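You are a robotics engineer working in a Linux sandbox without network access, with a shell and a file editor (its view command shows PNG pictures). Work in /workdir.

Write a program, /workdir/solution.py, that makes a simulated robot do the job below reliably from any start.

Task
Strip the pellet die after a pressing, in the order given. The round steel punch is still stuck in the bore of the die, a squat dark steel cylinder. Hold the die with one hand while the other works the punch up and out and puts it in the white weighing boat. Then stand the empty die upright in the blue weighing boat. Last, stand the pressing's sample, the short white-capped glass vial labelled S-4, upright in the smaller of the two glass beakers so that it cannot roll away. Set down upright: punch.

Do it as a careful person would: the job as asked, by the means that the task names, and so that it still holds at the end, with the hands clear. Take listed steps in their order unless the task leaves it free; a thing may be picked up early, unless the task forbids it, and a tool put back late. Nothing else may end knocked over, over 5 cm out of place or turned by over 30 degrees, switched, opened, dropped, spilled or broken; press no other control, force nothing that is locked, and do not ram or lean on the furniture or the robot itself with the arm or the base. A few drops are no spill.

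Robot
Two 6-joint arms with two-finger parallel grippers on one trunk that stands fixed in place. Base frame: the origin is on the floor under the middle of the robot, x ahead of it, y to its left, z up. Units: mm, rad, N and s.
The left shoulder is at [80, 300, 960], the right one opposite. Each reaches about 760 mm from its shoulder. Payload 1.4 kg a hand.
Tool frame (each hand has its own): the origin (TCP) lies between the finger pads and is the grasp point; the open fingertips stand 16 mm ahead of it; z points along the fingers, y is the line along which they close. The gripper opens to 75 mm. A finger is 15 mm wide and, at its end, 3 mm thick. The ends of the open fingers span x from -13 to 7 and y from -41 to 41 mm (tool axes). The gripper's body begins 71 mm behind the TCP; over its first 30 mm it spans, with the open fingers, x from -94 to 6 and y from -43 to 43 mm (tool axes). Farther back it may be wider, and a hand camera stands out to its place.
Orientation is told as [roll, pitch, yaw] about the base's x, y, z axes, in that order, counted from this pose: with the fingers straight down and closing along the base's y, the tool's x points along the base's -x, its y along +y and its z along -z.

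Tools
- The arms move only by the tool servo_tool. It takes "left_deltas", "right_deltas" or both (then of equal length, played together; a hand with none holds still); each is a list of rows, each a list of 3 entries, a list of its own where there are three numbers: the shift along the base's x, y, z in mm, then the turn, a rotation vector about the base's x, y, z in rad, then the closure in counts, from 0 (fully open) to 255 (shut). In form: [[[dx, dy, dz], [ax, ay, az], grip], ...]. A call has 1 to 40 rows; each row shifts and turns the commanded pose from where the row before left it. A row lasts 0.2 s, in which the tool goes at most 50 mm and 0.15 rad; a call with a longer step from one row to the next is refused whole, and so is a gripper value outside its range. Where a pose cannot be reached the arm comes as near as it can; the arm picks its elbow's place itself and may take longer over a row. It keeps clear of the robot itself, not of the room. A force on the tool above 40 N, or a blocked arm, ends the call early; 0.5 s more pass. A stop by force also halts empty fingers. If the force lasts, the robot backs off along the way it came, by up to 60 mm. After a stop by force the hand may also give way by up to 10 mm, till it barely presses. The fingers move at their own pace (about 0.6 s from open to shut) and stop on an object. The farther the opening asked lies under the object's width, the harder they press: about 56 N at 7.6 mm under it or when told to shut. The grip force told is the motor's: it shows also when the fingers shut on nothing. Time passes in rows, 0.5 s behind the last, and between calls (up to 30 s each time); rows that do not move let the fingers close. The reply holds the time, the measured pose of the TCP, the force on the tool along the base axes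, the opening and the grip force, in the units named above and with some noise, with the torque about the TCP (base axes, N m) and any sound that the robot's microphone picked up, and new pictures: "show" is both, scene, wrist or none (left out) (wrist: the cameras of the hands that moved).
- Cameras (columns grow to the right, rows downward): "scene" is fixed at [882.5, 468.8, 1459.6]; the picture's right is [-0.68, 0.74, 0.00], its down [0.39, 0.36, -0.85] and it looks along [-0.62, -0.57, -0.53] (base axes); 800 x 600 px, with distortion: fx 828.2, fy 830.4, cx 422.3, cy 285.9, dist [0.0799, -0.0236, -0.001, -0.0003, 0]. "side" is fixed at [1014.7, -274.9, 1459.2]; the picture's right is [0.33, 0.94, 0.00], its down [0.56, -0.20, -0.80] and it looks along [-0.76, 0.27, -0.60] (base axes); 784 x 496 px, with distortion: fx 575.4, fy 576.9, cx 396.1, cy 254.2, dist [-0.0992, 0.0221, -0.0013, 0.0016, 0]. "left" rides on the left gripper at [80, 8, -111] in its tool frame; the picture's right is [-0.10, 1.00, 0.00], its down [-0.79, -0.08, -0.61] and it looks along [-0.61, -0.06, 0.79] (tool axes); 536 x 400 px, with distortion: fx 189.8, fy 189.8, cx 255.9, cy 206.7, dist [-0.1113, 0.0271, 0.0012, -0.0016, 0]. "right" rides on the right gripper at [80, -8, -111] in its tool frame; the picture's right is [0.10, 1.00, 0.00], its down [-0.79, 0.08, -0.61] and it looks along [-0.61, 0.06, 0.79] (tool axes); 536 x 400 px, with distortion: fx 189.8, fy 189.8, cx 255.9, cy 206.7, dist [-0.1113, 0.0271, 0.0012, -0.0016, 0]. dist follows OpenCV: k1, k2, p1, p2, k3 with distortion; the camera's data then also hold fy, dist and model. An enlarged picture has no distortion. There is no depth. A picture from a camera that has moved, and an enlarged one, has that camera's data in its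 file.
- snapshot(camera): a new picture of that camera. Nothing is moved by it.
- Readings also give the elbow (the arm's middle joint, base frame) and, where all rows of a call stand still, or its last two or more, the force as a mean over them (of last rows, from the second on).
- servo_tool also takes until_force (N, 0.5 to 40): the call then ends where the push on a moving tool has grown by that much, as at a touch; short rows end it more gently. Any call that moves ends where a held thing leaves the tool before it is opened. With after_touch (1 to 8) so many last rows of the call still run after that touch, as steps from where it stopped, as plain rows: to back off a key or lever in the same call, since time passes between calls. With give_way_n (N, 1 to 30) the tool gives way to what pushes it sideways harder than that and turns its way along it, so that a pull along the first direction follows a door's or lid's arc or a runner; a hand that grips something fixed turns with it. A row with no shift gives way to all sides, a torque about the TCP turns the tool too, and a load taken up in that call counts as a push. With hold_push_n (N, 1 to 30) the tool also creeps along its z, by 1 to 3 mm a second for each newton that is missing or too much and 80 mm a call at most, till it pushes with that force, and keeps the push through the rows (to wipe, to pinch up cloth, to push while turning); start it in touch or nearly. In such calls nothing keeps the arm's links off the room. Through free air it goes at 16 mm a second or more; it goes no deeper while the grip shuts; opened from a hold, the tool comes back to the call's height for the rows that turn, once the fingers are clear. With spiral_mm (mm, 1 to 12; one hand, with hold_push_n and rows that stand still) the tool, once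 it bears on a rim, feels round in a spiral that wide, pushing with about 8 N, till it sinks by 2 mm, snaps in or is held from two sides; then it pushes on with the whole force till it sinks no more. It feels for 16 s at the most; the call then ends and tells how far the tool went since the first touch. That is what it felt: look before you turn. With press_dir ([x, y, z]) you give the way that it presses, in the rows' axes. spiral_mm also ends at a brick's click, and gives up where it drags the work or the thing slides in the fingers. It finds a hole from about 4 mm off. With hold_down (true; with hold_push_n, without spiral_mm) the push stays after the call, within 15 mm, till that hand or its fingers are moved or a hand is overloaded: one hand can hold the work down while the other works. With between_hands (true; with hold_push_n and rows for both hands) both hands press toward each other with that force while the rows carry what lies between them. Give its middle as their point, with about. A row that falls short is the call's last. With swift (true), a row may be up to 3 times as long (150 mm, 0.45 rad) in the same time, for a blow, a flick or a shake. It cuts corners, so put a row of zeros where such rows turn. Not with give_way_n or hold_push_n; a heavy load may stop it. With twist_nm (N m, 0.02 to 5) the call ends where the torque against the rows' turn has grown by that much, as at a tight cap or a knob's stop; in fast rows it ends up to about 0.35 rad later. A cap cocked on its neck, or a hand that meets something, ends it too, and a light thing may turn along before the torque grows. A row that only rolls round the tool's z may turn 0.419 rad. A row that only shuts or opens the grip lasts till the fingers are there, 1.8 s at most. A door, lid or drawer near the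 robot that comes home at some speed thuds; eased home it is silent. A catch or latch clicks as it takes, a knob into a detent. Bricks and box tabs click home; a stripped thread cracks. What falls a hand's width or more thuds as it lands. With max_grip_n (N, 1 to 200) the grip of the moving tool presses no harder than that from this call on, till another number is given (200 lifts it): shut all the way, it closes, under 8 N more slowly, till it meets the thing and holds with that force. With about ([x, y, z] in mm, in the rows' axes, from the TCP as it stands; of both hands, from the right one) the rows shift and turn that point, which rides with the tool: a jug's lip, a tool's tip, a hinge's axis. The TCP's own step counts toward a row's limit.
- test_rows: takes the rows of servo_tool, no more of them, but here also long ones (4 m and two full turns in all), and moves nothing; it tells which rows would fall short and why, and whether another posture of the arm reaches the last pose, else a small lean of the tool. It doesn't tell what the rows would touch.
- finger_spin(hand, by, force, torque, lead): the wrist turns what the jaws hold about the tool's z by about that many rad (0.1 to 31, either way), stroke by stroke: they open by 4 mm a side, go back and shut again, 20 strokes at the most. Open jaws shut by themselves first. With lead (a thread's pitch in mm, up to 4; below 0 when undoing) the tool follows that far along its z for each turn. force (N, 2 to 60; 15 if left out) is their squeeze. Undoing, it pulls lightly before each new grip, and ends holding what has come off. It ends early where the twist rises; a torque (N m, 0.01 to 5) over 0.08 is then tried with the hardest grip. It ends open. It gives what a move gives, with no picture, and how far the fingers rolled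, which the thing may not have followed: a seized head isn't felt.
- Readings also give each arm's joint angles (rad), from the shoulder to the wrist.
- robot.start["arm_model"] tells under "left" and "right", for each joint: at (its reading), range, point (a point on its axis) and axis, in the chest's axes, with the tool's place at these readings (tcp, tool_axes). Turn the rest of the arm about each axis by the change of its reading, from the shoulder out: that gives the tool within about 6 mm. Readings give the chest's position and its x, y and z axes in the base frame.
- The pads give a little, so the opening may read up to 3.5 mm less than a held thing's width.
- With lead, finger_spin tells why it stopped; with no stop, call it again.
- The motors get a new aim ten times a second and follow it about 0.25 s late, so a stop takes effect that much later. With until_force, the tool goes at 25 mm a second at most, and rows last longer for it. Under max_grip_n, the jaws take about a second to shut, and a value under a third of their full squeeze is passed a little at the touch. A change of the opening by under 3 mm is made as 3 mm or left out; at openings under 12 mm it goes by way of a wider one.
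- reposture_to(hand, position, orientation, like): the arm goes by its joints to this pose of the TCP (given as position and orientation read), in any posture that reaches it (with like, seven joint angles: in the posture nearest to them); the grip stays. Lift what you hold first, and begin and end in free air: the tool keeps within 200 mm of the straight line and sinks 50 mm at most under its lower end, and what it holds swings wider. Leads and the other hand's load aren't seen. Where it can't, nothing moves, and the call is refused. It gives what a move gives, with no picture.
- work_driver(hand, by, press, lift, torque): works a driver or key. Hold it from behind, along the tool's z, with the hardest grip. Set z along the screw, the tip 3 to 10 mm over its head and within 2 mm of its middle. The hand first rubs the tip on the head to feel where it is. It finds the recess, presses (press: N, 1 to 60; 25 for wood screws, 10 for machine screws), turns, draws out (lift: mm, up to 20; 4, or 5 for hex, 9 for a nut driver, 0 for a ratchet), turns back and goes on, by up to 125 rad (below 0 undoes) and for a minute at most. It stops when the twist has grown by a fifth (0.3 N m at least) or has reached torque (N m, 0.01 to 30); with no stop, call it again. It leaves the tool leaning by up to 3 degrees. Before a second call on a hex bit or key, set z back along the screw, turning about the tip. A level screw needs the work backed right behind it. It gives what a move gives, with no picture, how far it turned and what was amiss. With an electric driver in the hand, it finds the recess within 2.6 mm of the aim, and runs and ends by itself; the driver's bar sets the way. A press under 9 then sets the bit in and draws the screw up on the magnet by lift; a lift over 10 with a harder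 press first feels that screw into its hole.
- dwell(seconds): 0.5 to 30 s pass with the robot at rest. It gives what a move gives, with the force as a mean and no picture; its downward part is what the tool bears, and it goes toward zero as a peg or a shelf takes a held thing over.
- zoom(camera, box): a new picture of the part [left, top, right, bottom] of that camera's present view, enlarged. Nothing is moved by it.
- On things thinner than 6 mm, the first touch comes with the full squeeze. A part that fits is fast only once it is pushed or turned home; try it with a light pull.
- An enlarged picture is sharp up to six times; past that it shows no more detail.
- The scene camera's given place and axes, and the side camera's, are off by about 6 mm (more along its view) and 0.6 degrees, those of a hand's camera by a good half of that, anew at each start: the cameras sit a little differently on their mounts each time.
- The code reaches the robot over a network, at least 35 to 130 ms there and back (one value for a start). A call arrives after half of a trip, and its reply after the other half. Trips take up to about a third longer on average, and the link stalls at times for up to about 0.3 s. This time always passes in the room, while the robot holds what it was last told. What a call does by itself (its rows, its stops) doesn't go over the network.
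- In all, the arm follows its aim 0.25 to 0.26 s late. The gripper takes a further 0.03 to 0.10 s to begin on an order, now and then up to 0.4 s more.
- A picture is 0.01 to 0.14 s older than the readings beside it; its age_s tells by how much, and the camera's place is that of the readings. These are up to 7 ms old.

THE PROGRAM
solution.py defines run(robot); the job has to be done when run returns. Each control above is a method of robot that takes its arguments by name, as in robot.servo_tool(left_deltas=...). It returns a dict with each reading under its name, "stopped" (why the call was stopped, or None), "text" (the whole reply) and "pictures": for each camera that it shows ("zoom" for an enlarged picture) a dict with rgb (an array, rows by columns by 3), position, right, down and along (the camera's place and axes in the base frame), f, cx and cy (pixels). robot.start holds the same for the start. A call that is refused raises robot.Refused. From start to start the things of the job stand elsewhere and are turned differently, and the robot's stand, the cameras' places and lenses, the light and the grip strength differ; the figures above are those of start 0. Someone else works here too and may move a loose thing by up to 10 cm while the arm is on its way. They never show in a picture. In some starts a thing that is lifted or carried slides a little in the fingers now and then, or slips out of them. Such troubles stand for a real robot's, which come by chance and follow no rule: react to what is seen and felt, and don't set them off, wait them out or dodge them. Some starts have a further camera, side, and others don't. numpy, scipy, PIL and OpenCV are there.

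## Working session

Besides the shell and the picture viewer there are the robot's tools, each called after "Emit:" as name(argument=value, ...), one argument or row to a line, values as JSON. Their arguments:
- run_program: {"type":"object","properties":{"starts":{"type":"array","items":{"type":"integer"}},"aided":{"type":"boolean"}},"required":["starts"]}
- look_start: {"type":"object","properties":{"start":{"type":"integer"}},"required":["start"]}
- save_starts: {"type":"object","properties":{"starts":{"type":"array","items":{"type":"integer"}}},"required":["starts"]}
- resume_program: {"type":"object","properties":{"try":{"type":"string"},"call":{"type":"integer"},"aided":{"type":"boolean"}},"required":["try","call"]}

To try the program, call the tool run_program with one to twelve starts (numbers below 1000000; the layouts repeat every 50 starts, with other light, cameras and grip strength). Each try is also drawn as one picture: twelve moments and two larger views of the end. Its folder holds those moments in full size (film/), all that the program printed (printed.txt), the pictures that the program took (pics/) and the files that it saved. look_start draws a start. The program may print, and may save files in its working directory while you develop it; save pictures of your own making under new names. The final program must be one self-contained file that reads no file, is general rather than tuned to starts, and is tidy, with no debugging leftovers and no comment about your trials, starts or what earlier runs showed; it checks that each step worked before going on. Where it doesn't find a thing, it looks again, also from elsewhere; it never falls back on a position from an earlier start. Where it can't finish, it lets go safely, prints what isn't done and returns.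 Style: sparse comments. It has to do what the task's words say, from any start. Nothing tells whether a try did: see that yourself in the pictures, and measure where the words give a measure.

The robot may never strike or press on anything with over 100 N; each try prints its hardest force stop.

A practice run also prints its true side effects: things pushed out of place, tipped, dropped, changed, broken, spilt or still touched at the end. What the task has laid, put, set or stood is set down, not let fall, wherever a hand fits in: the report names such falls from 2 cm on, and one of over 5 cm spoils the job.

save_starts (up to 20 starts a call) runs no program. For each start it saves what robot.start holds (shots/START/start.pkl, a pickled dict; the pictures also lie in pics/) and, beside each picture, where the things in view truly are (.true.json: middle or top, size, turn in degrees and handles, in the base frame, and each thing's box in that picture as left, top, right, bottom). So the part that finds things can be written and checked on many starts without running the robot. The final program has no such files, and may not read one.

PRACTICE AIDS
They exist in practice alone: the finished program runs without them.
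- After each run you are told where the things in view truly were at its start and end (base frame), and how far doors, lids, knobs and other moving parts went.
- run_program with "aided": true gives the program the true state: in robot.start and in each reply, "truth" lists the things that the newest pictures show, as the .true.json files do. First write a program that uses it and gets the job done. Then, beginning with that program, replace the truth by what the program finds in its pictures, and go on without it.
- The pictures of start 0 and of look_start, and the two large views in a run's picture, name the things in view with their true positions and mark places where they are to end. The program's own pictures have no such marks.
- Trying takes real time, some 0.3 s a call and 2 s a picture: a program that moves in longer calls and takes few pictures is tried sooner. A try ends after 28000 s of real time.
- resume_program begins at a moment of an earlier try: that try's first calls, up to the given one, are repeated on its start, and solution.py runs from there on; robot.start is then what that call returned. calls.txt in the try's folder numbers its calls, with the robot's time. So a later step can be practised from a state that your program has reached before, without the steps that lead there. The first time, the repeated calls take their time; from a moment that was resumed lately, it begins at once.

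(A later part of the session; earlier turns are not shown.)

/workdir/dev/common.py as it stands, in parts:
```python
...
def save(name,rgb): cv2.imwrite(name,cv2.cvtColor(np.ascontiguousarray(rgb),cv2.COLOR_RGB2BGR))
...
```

View /workdir/dev/moved.png

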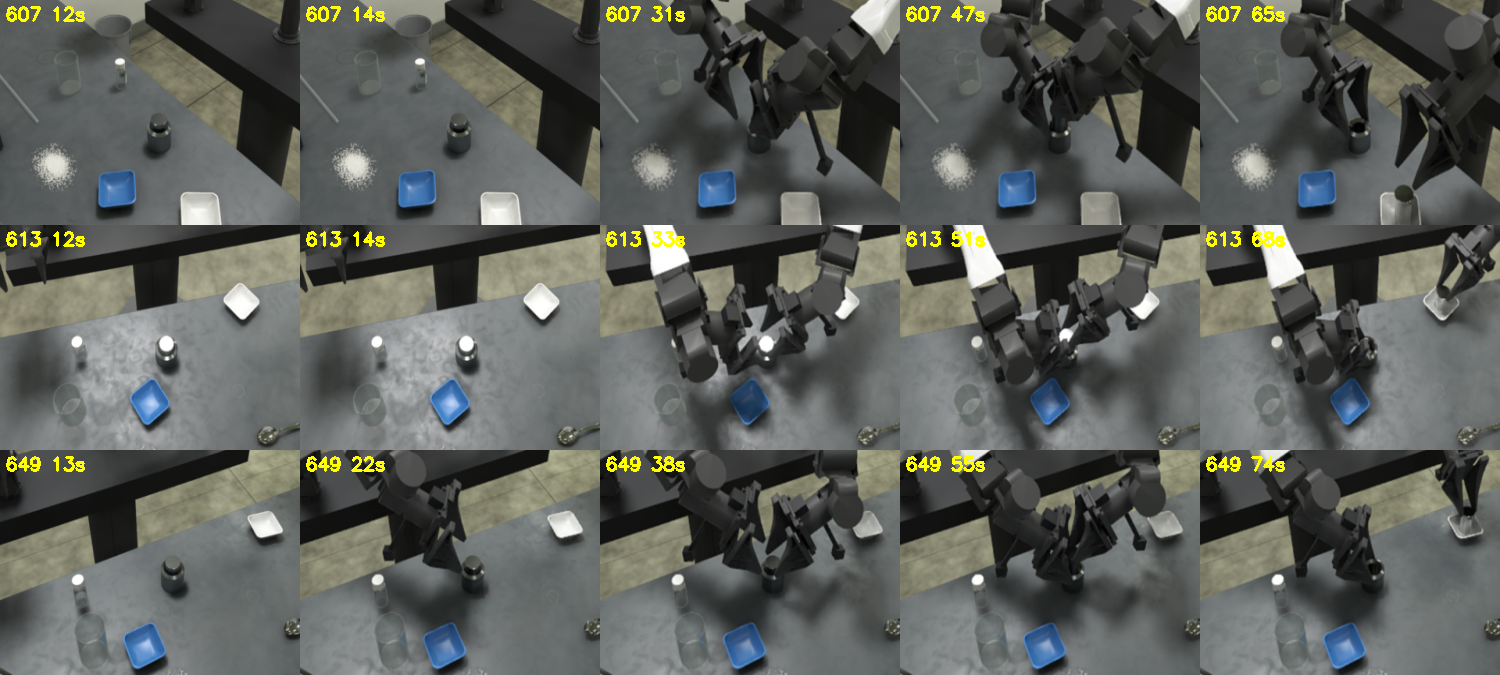

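Emit:
run_program(
  starts=[702,705,709,711,718,720,725,730,733,739,742,747],
)

```text
start 702: the program ran to its end; ended at 191 s after 193 calls; force stops 0; side effects: none; picture: runs/034_start702/film.png
truly, at the start (base frame, mm): pellet die middle [500.0, 0.0, 880.0], turned -90.0 degrees; die punch middle [500.0, 0.0, 893.0], turned -90.0 degrees; weighing boat middle [507.0, 112.0, 870.0], turned -10.0 degrees; weighing boat middle [522.0, -110.0, 870.0], turned 64.0 degrees; vial middle [460.0, -200.0, 890.0], turned -90.0 degrees; small beaker middle [611.0, -249.0, 898.0], turned -161.0 degrees; vial cap middle [460.0, -200.0, 917.0], turned -90.0 degrees; stirring rod middle [680.0, -350.0, 863.0], turned -88.0 degrees; teaspoon middle [690.0, 230.0, 867.0], turned -86.0 degrees; tall vial middle [700.0, 450.0, 908.0], turned -90.0 degrees; vial cap middle [700.0, 450.0, 953.0], turned -90.0 degrees; pellet press power button middle [780.0, -405.0, 955.0], slid to -0.0 (shut 0.0, open 2.0); balance tare button middle [802.0, 200.0, 917.0], slid to -0.0 (shut 0.0, open 2.0); pellet press release button middle [807.0, -405.0, 976.0], slid to -0.0 (shut 0.0, open 2.0); top bench unit drawer middle [650.0, -600.0, 688.0], slid to 0.0 (shut 0.0, open 475.0); tall vial middle [700.0, 627.0, 911.0], turned -80.0 degrees
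truly, at the end (base frame, mm): pellet die middle [521.0, -111.0, 887.0], turned -111.0 degrees; die punch middle [572.0, 68.0, 889.0], turned -35.0 degrees; weighing boat middle [573.0, 66.0, 870.0], turned -11.0 degrees; weighing boat middle [521.0, -111.0, 870.0], turned 63.0 degrees; vial middle [613.0, -250.0, 893.0], turned -95.0 degrees; small beaker middle [611.0, -249.0, 898.0], turned -161.0 degrees; vial cap middle [613.0, -250.0, 920.0], turned -95.0 degrees; vial cap middle [700.0, 450.0, 953.0], turned -90.0 degrees; stirring rod middle [680.0, -350.0, 863.0], turned -88.0 degrees; tall vial middle [700.0, 450.0, 908.0], turned -90.0 degrees; teaspoon middle [690.0, 230.0, 867.0], turned -86.0 degrees
truly, parts that move: pellet press power button slides from 0 (shut) to 2 (open) mm: -0 at the start, -0 to -0 on the way, -0 at the end; balance tare button slides from 0 (shut) to 2 (open) mm: -0 at the start, -0 to -0 on the way, -0 at the end; pellet press release button slides from 0 (shut) to 2 (open) mm: -0 at the start, -0 to -0 on the way, -0 at the end; top bench unit drawer slides from 0 (shut) to 475 (open) mm: 0 at the start, 0 to 0 on the way, 0 at the end; balance right door slides from 0 (shut) to 150 (open) mm: 0 at the start, 0 to 0 on the way, 0 at the end; pellet press start button slides from 0 (shut) to 2 (open) mm: -0 at the start, -0 to -0 on the way, -0 at the end; pellet press guard door turns from 0 (shut) to 115 (open) degrees: 0 at the start, 0 to 0 on the way, 0 at the end; mixer cup slides from 0 (shut) to 3 (open) mm: -0 at the start, -0 to -0 on the way, -0 at the end
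Done: the punch, the die and the vial stand in their places.

start 705: the program ran to its end; ended at 171 s after 173 calls; force stops 0; side effects: none; picture: runs/034_start705/film.png
truly, at the start (base frame, mm): pellet die middle [500.0, 50.0, 880.0], turned -90.0 degrees; die punch middle [500.0, 50.0, 893.0], turned -90.0 degrees; weighing boat middle [521.0, 192.0, 870.0], turned 71.0 degrees; weighing boat middle [623.0, 45.0, 870.0], turned -173.0 degrees; vial middle [460.0, -150.0, 890.0], turned -90.0 degrees; small beaker middle [558.0, -243.0, 898.0], turned 150.0 degrees; vial cap middle [460.0, -150.0, 917.0], turned -90.0 degrees; stirring rod middle [680.0, -300.0, 863.0], turned -88.0 degrees; teaspoon middle [690.0, 280.0, 867.0], turned -86.0 degrees; tall vial middle [700.0, 500.0, 908.0], turned -90.0 degrees; vial cap middle [700.0, 500.0, 953.0], turned -90.0 degrees; pellet press power button middle [780.0, -355.0, 955.0], slid to -0.0 (shut 0.0, open 2.0); top bench unit drawer middle [650.0, -550.0, 688.0], slid to 0.0 (shut 0.0, open 475.0); balance tare button middle [802.0, 250.0, 917.0], slid to -0.0 (shut 0.0, open 2.0); vortex mixer middle [767.0, -520.0, 897.0], turned -90.0 degrees; mixer cup middle [770.0, -520.0, 942.0], slid to -0.0 (shut 0.0, open 3.0)
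truly, at the end (base frame, mm): pellet die middle [620.0, 47.0, 887.0], turned -85.0 degrees; die punch middle [520.0, 195.0, 889.0], turned -80.0 degrees; weighing boat middle [521.0, 192.0, 870.0], turned 71.0 degrees; weighing boat middle [620.0, 47.0, 870.0], turned -172.0 degrees; vial middle [558.0, -242.0, 893.0], turned -99.0 degrees; small beaker middle [558.0, -243.0, 898.0], turned 150.0 degrees; vial cap middle [558.0, -242.0, 920.0], turned -99.0 degrees; stirring rod middle [680.0, -300.0, 863.0], turned -88.0 degrees; teaspoon middle [690.0, 280.0, 867.0], turned -86.0 degrees; vial cap middle [700.0, 500.0, 953.0], turned -90.0 degrees; tall vial middle [700.0, 500.0, 908.0], turned -90.0 degrees
truly, parts that move: pellet press power button slides from 0 (shut) to 2 (open) mm: -0 at the start, -0 to -0 on the way, -0 at the end; top bench unit drawer slides from 0 (shut) to 475 (open) mm: 0 at the start, 0 to 0 on the way, 0 at the end; balance tare button slides from 0 (shut) to 2 (open) mm: -0 at the start, -0 to -0 on the way, -0 at the end; mixer cup slides from 0 (shut) to 3 (open) mm: -0 at the start, -0 to -0 on the way, -0 at the end; balance right door slides from 0 (shut) to 150 (open) mm: 0 at the start, 0 to 0 on the way, 0 at the end; pellet press guard door turns from 0 (shut) to 115 (open) degrees: 0 at the start, 0 to 0 on the way, 0 at the end; pellet press ram slides from 0 (shut) to 10 (open) mm: -0 at the start, -0 to -0 on the way, -0 at the end
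Setback: the punch left the fingers.
Done: the punch, the die and the vial stand in their places.

start 709: the program ran to its end; ended at 180 s after 172 calls; force stops 0; side effects: none; picture: runs/034_start709/film.png
truly, at the start (base frame, mm): pellet die middle [450.0, 0.0, 880.0], turned -90.0 degrees; die punch middle [450.0, 0.0, 893.0], turned -90.0 degrees; weighing boat middle [394.0, 175.0, 870.0], turned 106.0 degrees; weighing boat middle [588.0, -74.0, 870.0], turned 144.0 degrees; vial middle [410.0, -200.0, 890.0], turned -90.0 degrees; small beaker middle [489.0, -332.0, 898.0], turned -161.0 degrees; vial cap middle [410.0, -200.0, 917.0], turned -90.0 degrees; teaspoon middle [640.0, 230.0, 867.0], turned -86.0 degrees; tall vial middle [650.0, 450.0, 908.0], turned -90.0 degrees; vial cap middle [650.0, 450.0, 953.0], turned -90.0 degrees; stirring rod middle [630.0, -350.0, 863.0], turned -88.0 degrees; balance tare button middle [752.0, 200.0, 917.0], slid to -0.0 (shut 0.0, open 2.0); tall vial middle [650.0, 627.0, 911.0], turned -80.0 degrees; vial cap middle [650.0, 627.0, 956.0], turned -80.0 degrees; vial middle [650.0, 658.0, 893.0], turned -88.0 degrees; vial cap middle [650.0, 658.0, 920.0], turned -88.0 degrees
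truly, at the end (base frame, mm): pellet die middle [588.0, -74.0, 887.0], turned -105.0 degrees; die punch middle [392.0, 174.0, 889.0], turned -55.0 degrees; weighing boat middle [395.0, 174.0, 870.0], turned 106.0 degrees; weighing boat middle [588.0, -74.0, 870.0], turned 143.0 degrees; vial middle [484.0, -332.0, 893.0], turned -119.0 degrees; small beaker middle [489.0, -332.0, 898.0], turned -161.0 degrees; vial cap middle [484.0, -332.0, 920.0], turned -119.0 degrees; vial cap middle [650.0, 450.0, 953.0], turned -90.0 degrees; tall vial middle [650.0, 450.0, 908.0], turned -90.0 degrees; stirring rod middle [630.0, -350.0, 863.0], turned -88.0 degrees; teaspoon middle [640.0, 230.0, 867.0], turned -86.0 degrees; vial cap middle [650.0, 627.0, 956.0], turned -80.0 degrees
truly, parts that move: balance tare button slides from 0 (shut) to 2 (open) mm: -0 at the start, -0 to -0 on the way, -0 at the end; pellet press power button slides from 0 (shut) to 2 (open) mm: -0 at the start, -0 to -0 on the way, -0 at the end; pellet press release button slides from 0 (shut) to 2 (open) mm: -0 at the start, -0 to -0 on the way, -0 at the end; pellet press guard door turns from 0 (shut) to 115 (open) degrees: 0 at the start, 0 to 0 on the way, 0 at the end; balance right door slides from 0 (shut) to 150 (open) mm: 0 at the start, 0 to 0 on the way, 0 at the end; mixer cup slides from 0 (shut) to 3 (open) mm: -0 at the start, -0 to -0 on the way, -0 at the end; top bench unit drawer slides from 0 (shut) to 475 (open) mm: 0 at the start, 0 to 0 on the way, 0 at the end
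Setback: the vial left the fingers.
Done: the punch, the die and the vial stand in their places.

start 711: the program ran to its end; ended at 185 s after 176 calls; force stops 0; side effects: none; picture: runs/034_start711/film.png
truly, at the start (base frame, mm): pellet die middle [450.0, 0.0, 880.0], turned -90.0 degrees; die punch middle [450.0, 0.0, 893.0], turned -90.0 degrees; weighing boat middle [381.0, 288.0, 870.0], turned -27.0 degrees; weighing boat middle [530.0, -140.0, 870.0], turned -40.0 degrees; vial middle [410.0, -200.0, 890.0], turned -90.0 degrees; small beaker middle [572.0, -281.0, 898.0], turned -11.0 degrees; vial cap middle [410.0, -200.0, 917.0], turned -90.0 degrees; stirring rod middle [630.0, -350.0, 863.0], turned -88.0 degrees; teaspoon middle [640.0, 230.0, 867.0], turned -86.0 degrees; pellet press power button middle [730.0, -405.0, 955.0], slid to -0.0 (shut 0.0, open 2.0); tall vial middle [650.0, 450.0, 908.0], turned -90.0 degrees; vial cap middle [650.0, 450.0, 953.0], turned -90.0 degrees; pellet press release button middle [757.0, -405.0, 976.0], slid to -0.0 (shut 0.0, open 2.0); top bench unit drawer middle [600.0, -600.0, 688.0], slid to 0.0 (shut 0.0, open 475.0); vortex mixer middle [717.0, -570.0, 897.0], turned -90.0 degrees; pellet press start button middle [785.0, -405.0, 998.0], slid to -0.0 (shut 0.0, open 2.0)
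truly, at the end (base frame, mm): pellet die middle [529.0, -141.0, 887.0], turned -126.0 degrees; die punch middle [382.0, 287.0, 889.0], turned -35.0 degrees; weighing boat middle [383.0, 288.0, 870.0], turned -27.0 degrees; weighing boat middle [529.0, -142.0, 870.0], turned -41.0 degrees; vial middle [573.0, -280.0, 893.0], turned -105.0 degrees; small beaker middle [571.0, -281.0, 898.0], turned -11.0 degrees; vial cap middle [573.0, -280.0, 920.0], turned -105.0 degrees; vial cap middle [650.0, 450.0, 953.0], turned -90.0 degrees; stirring rod middle [630.0, -350.0, 863.0], turned -88.0 degrees; tall vial middle [650.0, 450.0, 908.0], turned -90.0 degrees; teaspoon middle [640.0, 230.0, 867.0], turned -86.0 degrees; pellet press power button middle [730.0, -405.0, 955.0], slid to -0.0 (shut 0.0, open 2.0); pellet press release button middle [757.0, -405.0, 976.0], slid to -0.0 (shut 0.0, open 2.0); vial cap middle [650.0, 627.0, 956.0], turned -80.0 degrees; tall vial middle [650.0, 627.0, 911.0], turned -80.0 degrees
truly, parts that move: pellet press power button slides from 0 (shut) to 2 (open) mm: -0 at the start, -0 to -0 on the way, -0 at the end; pellet press release button slides from 0 (shut) to 2 (open) mm: -0 at the start, -0 to -0 on the way, -0 at the end; top bench unit drawer slides from 0 (shut) to 475 (open) mm: 0 at the start, 0 to 0 on the way, 0 at the end; pellet press start button slides from 0 (shut) to 2 (open) mm: -0 at the start, -0 to -0 on the way, -0 at the end; balance tare button slides from 0 (shut) to 2 (open) mm: -0 at the start, -0 to -0 on the way, -0 at the end; mixer cup slides from 0 (shut) to 3 (open) mm: -0 at the start, -0 to -0 on the way, -0 at the end
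Setback: the die left the fingers.
Setback: the die isn't where it was.
Done: the punch, the die and the vial stand in their places.

start 718: the program ran to its end; ended at 184 s after 177 calls; force stops 0; side effects: none; picture: runs/034_start718/film.png
truly, at the start (base frame, mm): pellet die middle [500.0, -50.0, 880.0], turned -90.0 degrees; die punch middle [500.0, -50.0, 893.0], turned -90.0 degrees; weighing boat middle [504.0, 272.0, 870.0], turned 98.0 degrees; weighing boat middle [639.0, -15.0, 870.0], turned -118.0 degrees; vial middle [460.0, -250.0, 890.0], turned -90.0 degrees; small beaker middle [508.0, -173.0, 898.0], turned -139.0 degrees; vial cap middle [460.0, -250.0, 917.0], turned -90.0 degrees; tall vial middle [700.0, 400.0, 908.0], turned -90.0 degrees; vial cap middle [700.0, 400.0, 953.0], turned -90.0 degrees; teaspoon middle [690.0, 180.0, 867.0], turned -86.0 degrees; stirring rod middle [680.0, -400.0, 863.0], turned -88.0 degrees; tall vial middle [700.0, 577.0, 911.0], turned -80.0 degrees; vial cap middle [700.0, 577.0, 956.0], turned -80.0 degrees; vial middle [700.0, 608.0, 893.0], turned -88.0 degrees; vial cap middle [700.0, 608.0, 920.0], turned -88.0 degrees; balance tare button middle [802.0, 150.0, 917.0], slid to -0.0 (shut 0.0, open 2.0)
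truly, at the end (base frame, mm): pellet die middle [639.0, -17.0, 887.0], turned -90.0 degrees; die punch middle [504.0, 273.0, 889.0], turned 6.0 degrees; weighing boat middle [505.0, 272.0, 870.0], turned 98.0 degrees; weighing boat middle [639.0, -17.0, 870.0], turned -118.0 degrees; vial middle [507.0, -174.0, 893.0], turned -85.0 degrees; small beaker middle [508.0, -173.0, 898.0], turned -139.0 degrees; vial cap middle [507.0, -174.0, 920.0], turned -85.0 degrees; vial cap middle [700.0, 400.0, 953.0], turned -90.0 degrees; tall vial middle [700.0, 400.0, 908.0], turned -90.0 degrees; stirring rod middle [680.0, -400.0, 863.0], turned -88.0 degrees; teaspoon middle [690.0, 180.0, 867.0], turned -86.0 degrees; vial cap middle [700.0, 577.0, 956.0], turned -80.0 degrees
truly, parts that move: balance tare button slides from 0 (shut) to 2 (open) mm: -0 at the start, -0 to -0 on the way, -0 at the end; balance right door slides from 0 (shut) to 150 (open) mm: 0 at the start, 0 to 0 on the way, 0 at the end; pellet press power button slides from 0 (shut) to 2 (open) mm: -0 at the start, -0 to -0 on the way, -0 at the end; pellet press release button slides from 0 (shut) to 2 (open) mm: -0 at the start, -0 to -0 on the way, -0 at the end; pellet press start button slides from 0 (shut) to 2 (open) mm: -0 at the start, -0 to -0 on the way, -0 at the end
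Done: the punch, the die and the vial stand in their places.

start 720: the program ran to its end; ended at 195 s after 186 calls; force stops 0; side effects: none; picture: runs/034_start720/film.png
truly, at the start (base frame, mm): pellet die middle [450.0, 50.0, 880.0], turned -90.0 degrees; die punch middle [450.0, 50.0, 893.0], turned -90.0 degrees; weighing boat middle [503.0, 369.0, 870.0], turned 174.0 degrees; weighing boat middle [579.0, 104.0, 870.0], turned 159.0 degrees; vial middle [410.0, -150.0, 890.0], turned -90.0 degrees; small beaker middle [479.0, -271.0, 898.0], turned 151.0 degrees; vial cap middle [410.0, -150.0, 917.0], turned -90.0 degrees; teaspoon middle [640.0, 280.0, 867.0], turned -86.0 degrees; tall vial middle [650.0, 500.0, 908.0], turned -90.0 degrees; stirring rod middle [630.0, -300.0, 863.0], turned -88.0 degrees; vial cap middle [650.0, 500.0, 953.0], turned -90.0 degrees; balance tare button middle [752.0, 250.0, 917.0], slid to -0.0 (shut 0.0, open 2.0); top bench unit drawer middle [600.0, -550.0, 688.0], slid to 0.0 (shut 0.0, open 475.0); pellet press power button middle [730.0, -355.0, 955.0], slid to -0.0 (shut 0.0, open 2.0)
truly, at the end (base frame, mm): pellet die middle [578.0, 104.0, 887.0], turned -86.0 degrees; die punch middle [502.0, 370.0, 889.0], turned -1.0 degrees; weighing boat middle [504.0, 369.0, 870.0], turned 174.0 degrees; weighing boat middle [578.0, 104.0, 870.0], turned 159.0 degrees; vial middle [478.0, -270.0, 893.0], turned -105.0 degrees; small beaker middle [479.0, -271.0, 898.0], turned 151.0 degrees; vial cap middle [478.0, -270.0, 920.0], turned -105.0 degrees; vial cap middle [650.0, 500.0, 953.0], turned -90.0 degrees; stirring rod middle [630.0, -300.0, 863.0], turned -88.0 degrees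; teaspoon middle [640.0, 280.0, 867.0], turned -86.0 degrees; tall vial middle [650.0, 500.0, 908.0], turned -90.0 degrees; pellet press power button middle [730.0, -355.0, 955.0], slid to -0.0 (shut 0.0, open 2.0); balance tare button middle [752.0, 250.0, 917.0], slid to -0.0 (shut 0.0, open 2.0)
truly, parts that move: balance tare button slides from 0 (shut) to 2 (open) mm: -0 at the start, -0 to -0 on the way, -0 at the end; top bench unit drawer slides from 0 (shut) to 475 (open) mm: 0 at the start, 0 to 0 on the way, 0 at the end; pellet press power button slides from 0 (shut) to 2 (open) mm: -0 at the start, -0 to -0 on the way, -0 at the end; mixer cup slides from 0 (shut) to 3 (open) mm: -0 at the start, -0 to -0 on the way, -0 at the end; pellet press release button slides from 0 (shut) to 2 (open) mm: -0 at the start, -0 to -0 on the way, -0 at the end; balance left door slides from 0 (shut) to 150 (open) mm: 0 at the start, 0 to 0 on the way, 0 at the end; pellet press guard door turns from 0 (shut) to 115 (open) degrees: 0 at the start, 0 to 0 on the way, 0 at the end; balance right door slides from 0 (shut) to 150 (open) mm: 0 at the start, 0 to 0 on the way, 0 at the end
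Setback: the die isn't where it was.
Done: the punch, the die and the vial stand in their places.

start 725: the program ran to its end; ended at 177 s after 187 calls; force stops 0; side effects: none; picture: runs/034_start725/film.png
truly, at the start (base frame, mm): pellet die middle [450.0, -50.0, 880.0], turned -90.0 degrees; die punch middle [450.0, -50.0, 893.0], turned -90.0 degrees; weighing boat middle [392.0, 252.0, 870.0], turned 54.0 degrees; weighing boat middle [574.0, 5.0, 870.0], turned 152.0 degrees; vial middle [410.0, -250.0, 890.0], turned -90.0 degrees; small beaker middle [502.0, -379.0, 898.0], turned -102.0 degrees; vial cap middle [410.0, -250.0, 917.0], turned -90.0 degrees; tall vial middle [650.0, 400.0, 908.0], turned -90.0 degrees; vial cap middle [650.0, 400.0, 953.0], turned -90.0 degrees; teaspoon middle [640.0, 180.0, 867.0], turned -86.0 degrees; stirring rod middle [630.0, -400.0, 863.0], turned -88.0 degrees; tall vial middle [650.0, 577.0, 911.0], turned -80.0 degrees; vial cap middle [650.0, 577.0, 956.0], turned -80.0 degrees; balance tare button middle [752.0, 150.0, 917.0], slid to -0.0 (shut 0.0, open 2.0); vial middle [650.0, 608.0, 893.0], turned -88.0 degrees; vial cap middle [650.0, 608.0, 920.0], turned -88.0 degrees
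truly, at the end (base frame, mm): pellet die middle [573.0, 6.0, 887.0], turned -80.0 degrees; die punch middle [386.0, 256.0, 889.0], turned -41.0 degrees; weighing boat middle [393.0, 251.0, 870.0], turned 54.0 degrees; weighing boat middle [573.0, 6.0, 870.0], turned 151.0 degrees; vial middle [499.0, -379.0, 893.0], turned -110.0 degrees; small beaker middle [502.0, -379.0, 898.0], turned -102.0 degrees; vial cap middle [499.0, -379.0, 920.0], turned -110.0 degrees; vial cap middle [650.0, 400.0, 953.0], turned -90.0 degrees; tall vial middle [650.0, 400.0, 908.0], turned -90.0 degrees; stirring rod middle [630.0, -400.0, 863.0], turned -88.0 degrees; teaspoon middle [640.0, 180.0, 867.0], turned -86.0 degrees; vial cap middle [650.0, 577.0, 956.0], turned -80.0 degrees; tall vial middle [650.0, 577.0, 911.0], turned -80.0 degrees; pellet press power button middle [730.0, -455.0, 955.0], slid to -0.0 (shut 0.0, open 2.0); vial cap middle [650.0, 608.0, 920.0], turned -88.0 degrees
truly, parts that move: balance tare button slides from 0 (shut) to 2 (open) mm: -0 at the start, -0 to -0 on the way, -0 at the end; pellet press power button slides from 0 (shut) to 2 (open) mm: -0 at the start, -0 to -0 on the way, -0 at the end; pellet press release button slides from 0 (shut) to 2 (open) mm: -0 at the start, -0 to -0 on the way, -0 at the end; balance right door slides from 0 (shut) to 150 (open) mm: 0 at the start, 0 to 0 on the way, 0 at the end; pellet press start button slides from 0 (shut) to 2 (open) mm: -0 at the start, -0 to -0 on the way, -0 at the end; pellet press guard door turns from 0 (shut) to 115 (open) degrees: 0 at the start, 0 to 0 on the way, 0 at the end; mixer cup slides from 0 (shut) to 3 (open) mm: -0 at the start, -0 to -0 on the way, -0 at the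 end
Done: the punch, the die and the vial stand in their places.

start 730: the program ran to its end; ended at 478 s after 405 calls; force stops 0; side effects: none; picture: runs/034_start730/film.png
truly, at the start (base frame, mm): pellet die middle [500.0, -50.0, 880.0], turned -90.0 degrees; die punch middle [500.0, -50.0, 893.0], turned -90.0 degrees; weighing boat middle [589.0, 235.0, 870.0], turned 34.0 degrees; weighing boat middle [623.0, -124.0, 870.0], turned 147.0 degrees; vial middle [460.0, -250.0, 890.0], turned -90.0 degrees; small beaker middle [517.0, -134.0, 898.0], turned -74.0 degrees; vial cap middle [460.0, -250.0, 917.0], turned -90.0 degrees; tall vial middle [700.0, 400.0, 908.0], turned -90.0 degrees; teaspoon middle [690.0, 180.0, 867.0], turned -86.0 degrees; vial cap middle [700.0, 400.0, 953.0], turned -90.0 degrees; stirring rod middle [680.0, -400.0, 863.0], turned -88.0 degrees; tall vial middle [700.0, 577.0, 911.0], turned -80.0 degrees; vial cap middle [700.0, 577.0, 956.0], turned -80.0 degrees; balance tare button middle [802.0, 150.0, 917.0], slid to -0.0 (shut 0.0, open 2.0); vial middle [700.0, 608.0, 893.0], turned -88.0 degrees; vial cap middle [700.0, 608.0, 920.0], turned -88.0 degrees
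truly, at the end (base frame, mm): pellet die middle [623.0, -125.0, 887.0], turned -35.0 degrees; die punch middle [585.0, 236.0, 889.0], turned 75.0 degrees; weighing boat middle [590.0, 235.0, 870.0], turned 34.0 degrees; weighing boat middle [623.0, -125.0, 870.0], turned 147.0 degrees; vial middle [482.0, -41.0, 893.0], turned -66.0 degrees; small beaker middle [482.0, -38.0, 898.0], turned -86.0 degrees; vial cap middle [482.0, -41.0, 920.0], turned -66.0 degrees; vial cap middle [700.0, 400.0, 953.0], turned -90.0 degrees; stirring rod middle [680.0, -400.0, 863.0], turned -88.0 degrees; tall vial middle [700.0, 400.0, 908.0], turned -90.0 degrees; teaspoon middle [690.0, 180.0, 867.0], turned -86.0 degrees
truly, parts that move: balance tare button slides from 0 (shut) to 2 (open) mm: -0 at the start, -0 to -0 on the way, -0 at the end; balance right door slides from 0 (shut) to 150 (open) mm: 0 at the start, 0 to 0 on the way, 0 at the end; pellet press power button slides from 0 (shut) to 2 (open) mm: -0 at the start, -0 to -0 on the way, -0 at the end; pellet press release button slides from 0 (shut) to 2 (open) mm: -0 at the start, -0 to -0 on the way, -0 at the end; pellet press guard door turns from 0 (shut) to 115 (open) degrees: 0 at the start, 0 to 0 on the way, 0 at the end
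Setback: the die isn't where it was.
Setback: the die left the fingers.
Setback: the die isn't where it was.
Setback: the die left the fingers.
Setback: the die left the fingers.
Setback: the die left the fingers.
Done: the punch, the die and the vial stand in their places.

start 733: the program ran to its end; ended at 269 s after 218 calls; force stops 0; side effects: boat tipped; boat was pushed out of place; picture: runs/034_start733/film.png
truly, at the start (base frame, mm): pellet die middle [450.0, 0.0, 880.0], turned -90.0 degrees; die punch middle [450.0, 0.0, 893.0], turned -90.0 degrees; weighing boat middle [445.0, 230.0, 870.0], turned 44.0 degrees; weighing boat middle [547.0, -42.0, 870.0], turned -176.0 degrees; vial middle [410.0, -200.0, 890.0], turned -90.0 degrees; small beaker middle [577.0, -140.0, 898.0], turned -138.0 degrees; vial cap middle [410.0, -200.0, 917.0], turned -90.0 degrees; stirring rod middle [630.0, -350.0, 863.0], turned -88.0 degrees; teaspoon middle [640.0, 230.0, 867.0], turned -86.0 degrees; tall vial middle [650.0, 450.0, 908.0], turned -90.0 degrees; vial cap middle [650.0, 450.0, 953.0], turned -90.0 degrees; pellet press power button middle [730.0, -405.0, 955.0], slid to -0.0 (shut 0.0, open 2.0); balance tare button middle [752.0, 200.0, 917.0], slid to -0.0 (shut 0.0, open 2.0); pellet press release button middle [757.0, -405.0, 976.0], slid to -0.0 (shut 0.0, open 2.0); tall vial middle [650.0, 627.0, 911.0], turned -80.0 degrees; vortex mixer middle [717.0, -570.0, 897.0], turned -90.0 degrees
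truly, at the end (base frame, mm): pellet die middle [456.0, -88.0, 880.0], turned -83.0 degrees; die punch middle [443.0, 229.0, 889.0], turned -20.0 degrees; weighing boat middle [447.0, 230.0, 870.0], turned 44.0 degrees; weighing boat middle [561.0, -95.0, 887.0], turned -155.0 degrees; vial middle [410.0, -200.0, 890.0], turned -90.0 degrees; small beaker middle [577.0, -141.0, 898.0], turned -138.0 degrees; vial cap middle [410.0, -200.0, 917.0], turned -90.0 degrees; stirring rod middle [630.0, -350.0, 863.0], turned -88.0 degrees; vial cap middle [650.0, 450.0, 953.0], turned -90.0 degrees; tall vial middle [650.0, 450.0, 908.0], turned -90.0 degrees; teaspoon middle [640.0, 230.0, 867.0], turned -86.0 degrees; vial cap middle [650.0, 627.0, 956.0], turned -80.0 degrees
truly, parts that move: pellet press power button slides from 0 (shut) to 2 (open) mm: -0 at the start, -0 to -0 on the way, -0 at the end; balance tare button slides from 0 (shut) to 2 (open) mm: -0 at the start, -0 to -0 on the way, -0 at the end; pellet press release button slides from 0 (shut) to 2 (open) mm: -0 at the start, -0 to -0 on the way, -0 at the end; balance right door slides from 0 (shut) to 150 (open) mm: 0 at the start, 0 to 0 on the way, 0 at the end; pellet press guard door turns from 0 (shut) to 115 (open) degrees: 0 at the start, 0 to 0 on the way, 0 at the end; pellet press start button slides from 0 (shut) to 2 (open) mm: -0 at the start, -0 to -0 on the way, -0 at the end
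Setback: the die isn't where it was.
Setback: the die left the fingers.
Stopped because the blue boat isn't to be seen. Not done: die into the blue boat, vial into the small beaker.

start 739: the program ran to its end; ended at 148 s after 145 calls; force stops 0; side effects: none; picture: runs/034_start739/film.png
truly, at the start (base frame, mm): pellet die middle [450.0, 0.0, 880.0], turned -90.0 degrees; die punch middle [450.0, 0.0, 893.0], turned -90.0 degrees; weighing boat middle [533.0, 184.0, 870.0], turned -51.0 degrees; weighing boat middle [554.0, 66.0, 870.0], turned 76.0 degrees; vial middle [410.0, -200.0, 890.0], turned -90.0 degrees; small beaker middle [571.0, -86.0, 898.0], turned -10.0 degrees; vial cap middle [410.0, -200.0, 917.0], turned -90.0 degrees; stirring rod middle [630.0, -350.0, 863.0], turned -88.0 degrees; teaspoon middle [640.0, 230.0, 867.0], turned -86.0 degrees; tall vial middle [650.0, 450.0, 908.0], turned -90.0 degrees; vial cap middle [650.0, 450.0, 953.0], turned -90.0 degrees; pellet press power button middle [730.0, -405.0, 955.0], slid to -0.0 (shut 0.0, open 2.0); balance tare button middle [752.0, 200.0, 917.0], slid to -0.0 (shut 0.0, open 2.0); pellet press release button middle [757.0, -405.0, 976.0], slid to -0.0 (shut 0.0, open 2.0); tall vial middle [650.0, 627.0, 911.0], turned -80.0 degrees; vortex mixer middle [717.0, -570.0, 897.0], turned -90.0 degrees
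truly, at the end (base frame, mm): pellet die middle [555.0, 66.0, 887.0], turned -75.0 degrees; die punch middle [527.0, 188.0, 889.0], turned -21.0 degrees; weighing boat middle [534.0, 184.0, 870.0], turned -51.0 degrees; weighing boat middle [555.0, 66.0, 870.0], turned 76.0 degrees; vial middle [577.0, -85.0, 893.0], turned -84.0 degrees; small beaker middle [571.0, -86.0, 898.0], turned -10.0 degrees; vial cap middle [650.0, 450.0, 953.0], turned -90.0 degrees; stirring rod middle [630.0, -350.0, 863.0], turned -88.0 degrees; vial cap middle [577.0, -85.0, 920.0], turned -84.0 degrees; tall vial middle [650.0, 450.0, 908.0], turned -90.0 degrees; teaspoon middle [640.0, 230.0, 867.0], turned -86.0 degrees; pellet press power button middle [730.0, -405.0, 955.0], slid to -0.0 (shut 0.0, open 2.0); vial cap middle [650.0, 627.0, 956.0], turned -80.0 degrees
truly, parts that move: pellet press power button slides from 0 (shut) to 2 (open) mm: -0 at the start, -0 to -0 on the way, -0 at the end; balance tare button slides from 0 (shut) to 2 (open) mm: -0 at the start, -0 to -0 on the way, -0 at the end; pellet press release button slides from 0 (shut) to 2 (open) mm: -0 at the start, -0 to -0 on the way, -0 at the end; balance right door slides from 0 (shut) to 150 (open) mm: 0 at the start, 0 to 0 on the way, 0 at the end
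Done: the punch, the die and the vial stand in their places.

start 742: the program ran to its end; ended at 147 s after 143 calls; force stops 0; side effects: none; picture: runs/034_start742/film.png
truly, at the start (base frame, mm): pellet die middle [500.0, 0.0, 880.0], turned -90.0 degrees; die punch middle [500.0, 0.0, 893.0], turned -90.0 degrees; weighing boat middle [584.0, 72.0, 870.0], turned -171.0 degrees; weighing boat middle [632.0, -52.0, 870.0], turned 7.0 degrees; vial middle [460.0, -200.0, 890.0], turned -90.0 degrees; small beaker middle [533.0, -164.0, 898.0], turned -95.0 degrees; vial cap middle [460.0, -200.0, 917.0], turned -90.0 degrees; stirring rod middle [680.0, -350.0, 863.0], turned -88.0 degrees; teaspoon middle [690.0, 230.0, 867.0], turned -86.0 degrees; tall vial middle [700.0, 450.0, 908.0], turned -90.0 degrees; vial cap middle [700.0, 450.0, 953.0], turned -90.0 degrees; pellet press power button middle [780.0, -405.0, 955.0], slid to -0.0 (shut 0.0, open 2.0); balance tare button middle [802.0, 200.0, 917.0], slid to -0.0 (shut 0.0, open 2.0); pellet press release button middle [807.0, -405.0, 976.0], slid to -0.0 (shut 0.0, open 2.0); top bench unit drawer middle [650.0, -600.0, 688.0], slid to 0.0 (shut 0.0, open 475.0); tall vial middle [700.0, 627.0, 911.0], turned -80.0 degrees
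truly, at the end (base frame, mm): pellet die middle [633.0, -53.0, 887.0], turned -100.0 degrees; die punch middle [581.0, 74.0, 889.0], turned -20.0 degrees; weighing boat middle [584.0, 72.0, 870.0], turned -171.0 degrees; weighing boat middle [633.0, -53.0, 870.0], turned 7.0 degrees; vial middle [534.0, -168.0, 893.0], turned -86.0 degrees; small beaker middle [533.0, -164.0, 898.0], turned -96.0 degrees; vial cap middle [534.0, -168.0, 920.0], turned -86.0 degrees; vial cap middle [700.0, 450.0, 953.0], turned -90.0 degrees; stirring rod middle [680.0, -350.0, 863.0], turned -88.0 degrees; tall vial middle [700.0, 450.0, 908.0], turned -90.0 degrees; teaspoon middle [690.0, 230.0, 867.0], turned -86.0 degrees
truly, parts that move: pellet press power button slides from 0 (shut) to 2 (open) mm: -0 at the start, -0 to -0 on the way, -0 at the end; balance tare button slides from 0 (shut) to 2 (open) mm: -0 at the start, -0 to -0 on the way, -0 at the end; pellet press release button slides from 0 (shut) to 2 (open) mm: -0 at the start, -0 to -0 on the way, -0 at the end; top bench unit drawer slides from 0 (shut) to 475 (open) mm: 0 at the start, 0 to 0 on the way, 0 at the end; balance right door slides from 0 (shut) to 150 (open) mm: 0 at the start, 0 to 0 on the way, 0 at the end; pellet press guard door turns from 0 (shut) to 115 (open) degrees: 0 at the start, 0 to 0 on the way, 0 at the end; pellet press start button slides from 0 (shut) to 2 (open) mm: -0 at the start, -0 to -0 on the way, -0 at the end; mixer cup slides from 0 (shut) to 3 (open) mm: -0 at the start, -0 to -0 on the way, -0 at the end
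Done: the punch, the die and the vial stand in their places.

start 747: the program ran to its end; ended at 158 s after 158 calls; force stops 0; side effects: none; picture: runs/034_start747/film.png
truly, at the start (base frame, mm): pellet die middle [500.0, 0.0, 880.0], turned -90.0 degrees; die punch middle [500.0, 0.0, 893.0], turned -90.0 degrees; weighing boat middle [589.0, 76.0, 870.0], turned 38.0 degrees; weighing boat middle [591.0, -89.0, 870.0], turned -146.0 degrees; vial middle [460.0, -200.0, 890.0], turned -90.0 degrees; small beaker middle [590.0, -319.0, 898.0], turned -66.0 degrees; vial cap middle [460.0, -200.0, 917.0], turned -90.0 degrees; stirring rod middle [680.0, -350.0, 863.0], turned -88.0 degrees; teaspoon middle [690.0, 230.0, 867.0], turned -86.0 degrees; tall vial middle [700.0, 450.0, 908.0], turned -90.0 degrees; vial cap middle [700.0, 450.0, 953.0], turned -90.0 degrees; pellet press power button middle [780.0, -405.0, 955.0], slid to -0.0 (shut 0.0, open 2.0); balance tare button middle [802.0, 200.0, 917.0], slid to -0.0 (shut 0.0, open 2.0); pellet press release button middle [807.0, -405.0, 976.0], slid to -0.0 (shut 0.0, open 2.0); top bench unit drawer middle [650.0, -600.0, 688.0], slid to 0.0 (shut 0.0, open 475.0); tall vial middle [700.0, 627.0, 911.0], turned -80.0 degrees
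truly, at the end (base frame, mm): pellet die middle [591.0, -88.0, 887.0], turned -99.0 degrees; die punch middle [588.0, 78.0, 889.0], turned -18.0 degrees; weighing boat middle [590.0, 76.0, 870.0], turned 37.0 degrees; weighing boat middle [591.0, -88.0, 870.0], turned -146.0 degrees; vial middle [594.0, -321.0, 893.0], turned -100.0 degrees; small beaker middle [590.0, -319.0, 898.0], turned -65.0 degrees; vial cap middle [594.0, -321.0, 920.0], turned -100.0 degrees; vial cap middle [700.0, 450.0, 953.0], turned -90.0 degrees; stirring rod middle [680.0, -350.0, 863.0], turned -88.0 degrees; tall vial middle [700.0, 450.0, 908.0], turned -90.0 degrees; teaspoon middle [690.0, 230.0, 867.0], turned -86.0 degrees
truly, parts that move: pellet press power button slides from 0 (shut) to 2 (open) mm: -0 at the start, -0 to -0 on the way, -0 at the end; balance tare button slides from 0 (shut) to 2 (open) mm: -0 at the start, -0 to -0 on the way, -0 at the end; pellet press release button slides from 0 (shut) to 2 (open) mm: -0 at the start, -0 to -0 on the way, -0 at the end; top bench unit drawer slides from 0 (shut) to 475 (open) mm: 0 at the start, 0 to 0 on the way, 0 at the end; balance right door slides from 0 (shut) to 150 (open) mm: 0 at the start, 0 to 0 on the way, 0 at the end; pellet press guard door turns from 0 (shut) to 115 (open) degrees: 0 at the start, 0 to 0 on the way, 0 at the end; pellet press start button slides from 0 (shut) to 2 (open) mm: -0 at the start, -0 to -0 on the way, -0 at the end; mixer cup slides from 0 (shut) to 3 (open) mm: -0 at the start, -0 to -0 on the way, -0 at the end
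Done: the punch, the die and the vial stand in their places.
```

View /workdir/runs/034_start733/film.png

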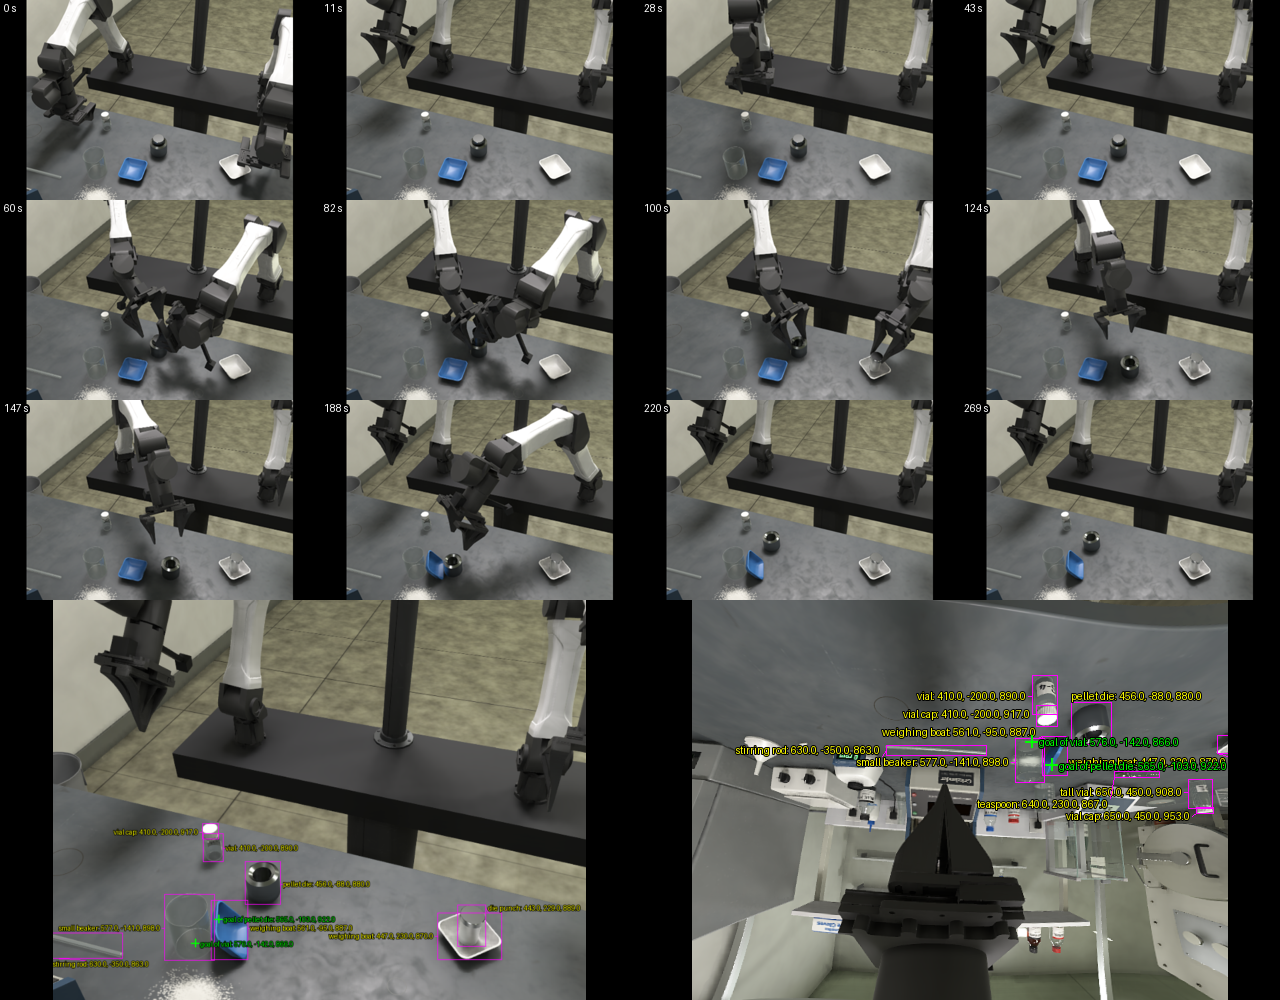

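```bash
cd /workdir; for d in runs/02[6-9]_* runs/030_*; do echo -n "$(basename $d):$(grep -c "die isn't" $d/printed.txt) "; done; echo; ls runs/033_start607/pics | wc -l; ls runs/033_start607/pics | sed -n 60,70p; cat runs/033_start607/pics/$(ls runs/033_start607/pics | grep json | sed -n 40p); cat dev/pics.py | head -30; sed -n 194,202p dev/main.py; sed -n 304,377p dev/main.py
```

```text
026_start306:0 026_start307:0 026_start312:0 026_start334:0 026_start408:0 026_start411:0 027_start411:0 027_start413:0 027_start414:1 027_start415:1 027_start425:0 027_start432:0 028_start503:0 028_start519:0 028_start526:1 028_start538:0 029_start40:0 029_start41:0 029_start42:0 029_start43:0 029_start44:0 029_start45:0 029_start46:0 029_start47:0 029_start48:0 029_start49:1 030_start49:0 
154
073_zoom.png
074_zoom.json
074_zoom.png
075_zoom.json
075_zoom.png
077_zoom.json
077_zoom.png
078_zoom.json
078_zoom.png
080_zoom.json
080_zoom.png
{"position": [887.2, 521.9, 1436.0], "right": [-0.7591, 0.651, 0.0], "down": [0.3585, 0.4181, -0.8347], "along": [-0.5434, -0.6336, -0.5508], "f": 3879.8, "cx": 427.7, "cy": -276.0, "age_s": 0.073}import sys,glob,cv2,numpy as np
d=sys.argv[1]; ims=[]
for k in sys.argv[2].split(','):
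    f=glob.glob(f'/workdir/runs/{d}/pics/{int(k):03d}_*.png')
    if not f: continue
    im=cv2.imread(f[0]); im=(255*(im/255.)**.75).astype(np.uint8); im=cv2.resize(im,(400,300),interpolation=cv2.INTER_AREA); cv2.putText(im,k,(4,16),0,0.5,(0,255,255),2); ims.append(im)
while len(ims)%4: ims.append(ims[0]*0)
cv2.imwrite('/workdir/dev/tiles.jpg',np.vstack([np.hstack(ims[i:i+4]) for i in range(0,len(ims),4)]))
# Finding shapes in pictures. A spread holds how far a fit may stray from its prior: three shifts and three turns.

FIXED_SPREAD = np.array([8, 8, 8, 0.01, 0.01, 0.02])
STEADY_SPREAD = np.array([8, 8, 8, 0.025, 0.025, 0.15])
LOOSE_SPREAD = np.array([8, 8, 8, 0.1, 0.1, 0.1])
HAND_SPREAD = np.array([15, 15, 15, 0.06, 0.06, 0.1])
HELD_SPREAD = np.array([8, 0.7, 8, 0.01, 0.12, 0.01])
FAINT, LIKELY, FAIR, SURE = 0.38, 0.45, 0.54, 0.64

def refine(view, shape, seed, prior, spread, start=2.5):
    """Fit the outline to the picture's edges."""
    pos, rot = seed.pos, seed.rot
    px = view.scale(pos)
    stiffness = np.diag(1 / np.square(spread))
    last = max(0.9, 0.35 * px)
    for width in np.r_[np.geomspace(max(start * px, 1.5 * last), last, 7), last, last]:
        local, tangents = shape.outline(rot.T @ (view.eye - pos))
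        arm = local @ rot.T
        uv, normal = view.trace(pos + arm, tangents @ rot.T)
        seen = view.shows(uv)
        expected = max(seen.sum(), 0.65 * (~view.masks(uv)).sum(), 0.25 * len(uv))
        if seen.sum() < 20:
            return Sighting(pos, rot, 0.0)
        arm, uv, normal = arm[seen], uv[seen], normal[seen]
        offset, clear = view.nearest_edges(uv, normal, width)
        slope = np.stack([((view.project(pos + arm + 0.1 * e) - uv) * normal).sum(1) * 10 for e in np.eye(3)], 1)
        jacobian = np.c_[slope, np.cross(arm, slope)]
        lag = np.r_[prior.pos - pos, turn_of(prior.rot @ rot.T)]
        step = np.zeros(6)
        for _ in range(4):
            weight = clear / (1 + ((offset - jacobian @ step) / (0.7 * width)) ** 2) ** 2
            weighted = jacobian.T * weight * 0.3 / width ** 2
            step = np.linalg.solve(weighted @ jacobian + stiffness, weighted @ offset + stiffness @ lag)
        pos, rot = pos + step[:3], turn(step[3:]) @ rot
    fits = clear * np.exp(-0.5 * ((offset - jacobian @ step) / last) ** 2)
    return Sighting(pos, rot, fits.sum() / expected)


def sweep(view, shape, places, rots, blur):
    """The outline's match at places that lie close together, and the best of the rotations at each."""
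    middle = places.mean(0)
    field = view.field(blur * view.scale(middle))
    spots = view.project(places) - view.project(middle)
    scores = []
    for rot in rots:
        local, tangents = shape.outline(rot.T @ (view.eye - middle), pitch=3.5)
        uv, n = view.trace(middle + local @ rot.T, tangents @ rot.T)
        found = cv2.remap(field, (spots[:, None] + uv).astype(np.float32), None, cv2.INTER_LINEAR)
        doubled = np.c_[n[:, 0] ** 2 - n[:, 1] ** 2, 2 * n[:, 0] * n[:, 1]]
        scores.append(found.reshape(len(places), -1) @ doubled.ravel().astype(np.float32) / len(uv))
    return np.max(scores, 0), np.argmax(scores, 0)


def likeliest(view, shape, patches, rots, blur, count, spacing):
    scores, best_rot = map(np.concatenate, zip(*(sweep(view, shape, p, rots, blur) for p in patches)))
    places, order, found = np.vstack(patches), np.argsort(-scores)[:6000], []
    while len(order) and len(found) < count:
        k = order[0]
        found.append(Sighting(places[k], rots[best_rot[k]], scores[k]))
        order = order[np.linalg.norm(places[order] - places[k], axis=1) > spacing]
    return found


def search(view, shape, prior, spread, reach, depths=(0,), rots=None):
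    """The best fit within reach of the prior, across the line of sight."""
    ray = unit(prior.pos - view.eye)
    side = unit(np.cross(ray, view.axes[1]))
    steps = np.arange(-reach, reach + 0.1, 1.5)
    a, b = (m.reshape(-1, 1) for m in np.meshgrid(steps, steps))
    sheets = [prior.pos + a * side + b * np.cross(ray, side) + depth * ray for depth in depths]
    rots = rots or [prior.rot @ turn(UP * yaw) for yaw in shape.yaws]
    fits = [refine(view, shape, seed, Pose(prior.pos, seed.rot), spread)
            for seed in likeliest(view, shape, sheets, rots, 0.8, 4, 5)]
    return max(fits, key=lambda s: s.score)


def best_depth(view, shape, seen, prior):
    """A rim's two edges are easily taken for each other, so try the fit somewhat nearer and farther."""
    ray = seen.pos + seen.rot[:, 2] * shape.height - view.eye
    seeds = [Pose(seen.pos + k * ray, seen.rot) for k in (-0.07, -0.035, 0.035, 0.07)]
    return best_of([seen] + [refine(view, shape, seed, Pose(prior.pos, seen.rot), HAND_SPREAD, 1.2) for seed in seeds])
```

```bash
cd /workdir; python - <<'E'
import glob,json,numpy as np,cv2,os
from PIL import Image
rows=[]
for d in ('033_start607','033_start613','033_start649','034_start711','034_start720','034_start730'):
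    fs=sorted(glob.glob('runs/'+d+'/film/*.png'))
    tiles=[]
    for f in [fs[1]]+fs[5:10]:
        im=np.array(Image.open(f).convert('RGB')); h,w=im.shape[:2]
        c=cv2.resize(im[int(h*.3):int(h*.9),int(w*.2):int(w*.8)],(240,180),interpolation=cv2.INTER_AREA)
        cv2.putText(c,f'{d[-3:]} '+os.path.basename(f)[3:-4],(5,20),0,0.6,(255,255,0),2); tiles.append(c)
    rows.append(np.hstack(tiles))
Image.fromarray(np.vstack(rows)).save('dev/moved.png')
E
```

```text
(no output)
```

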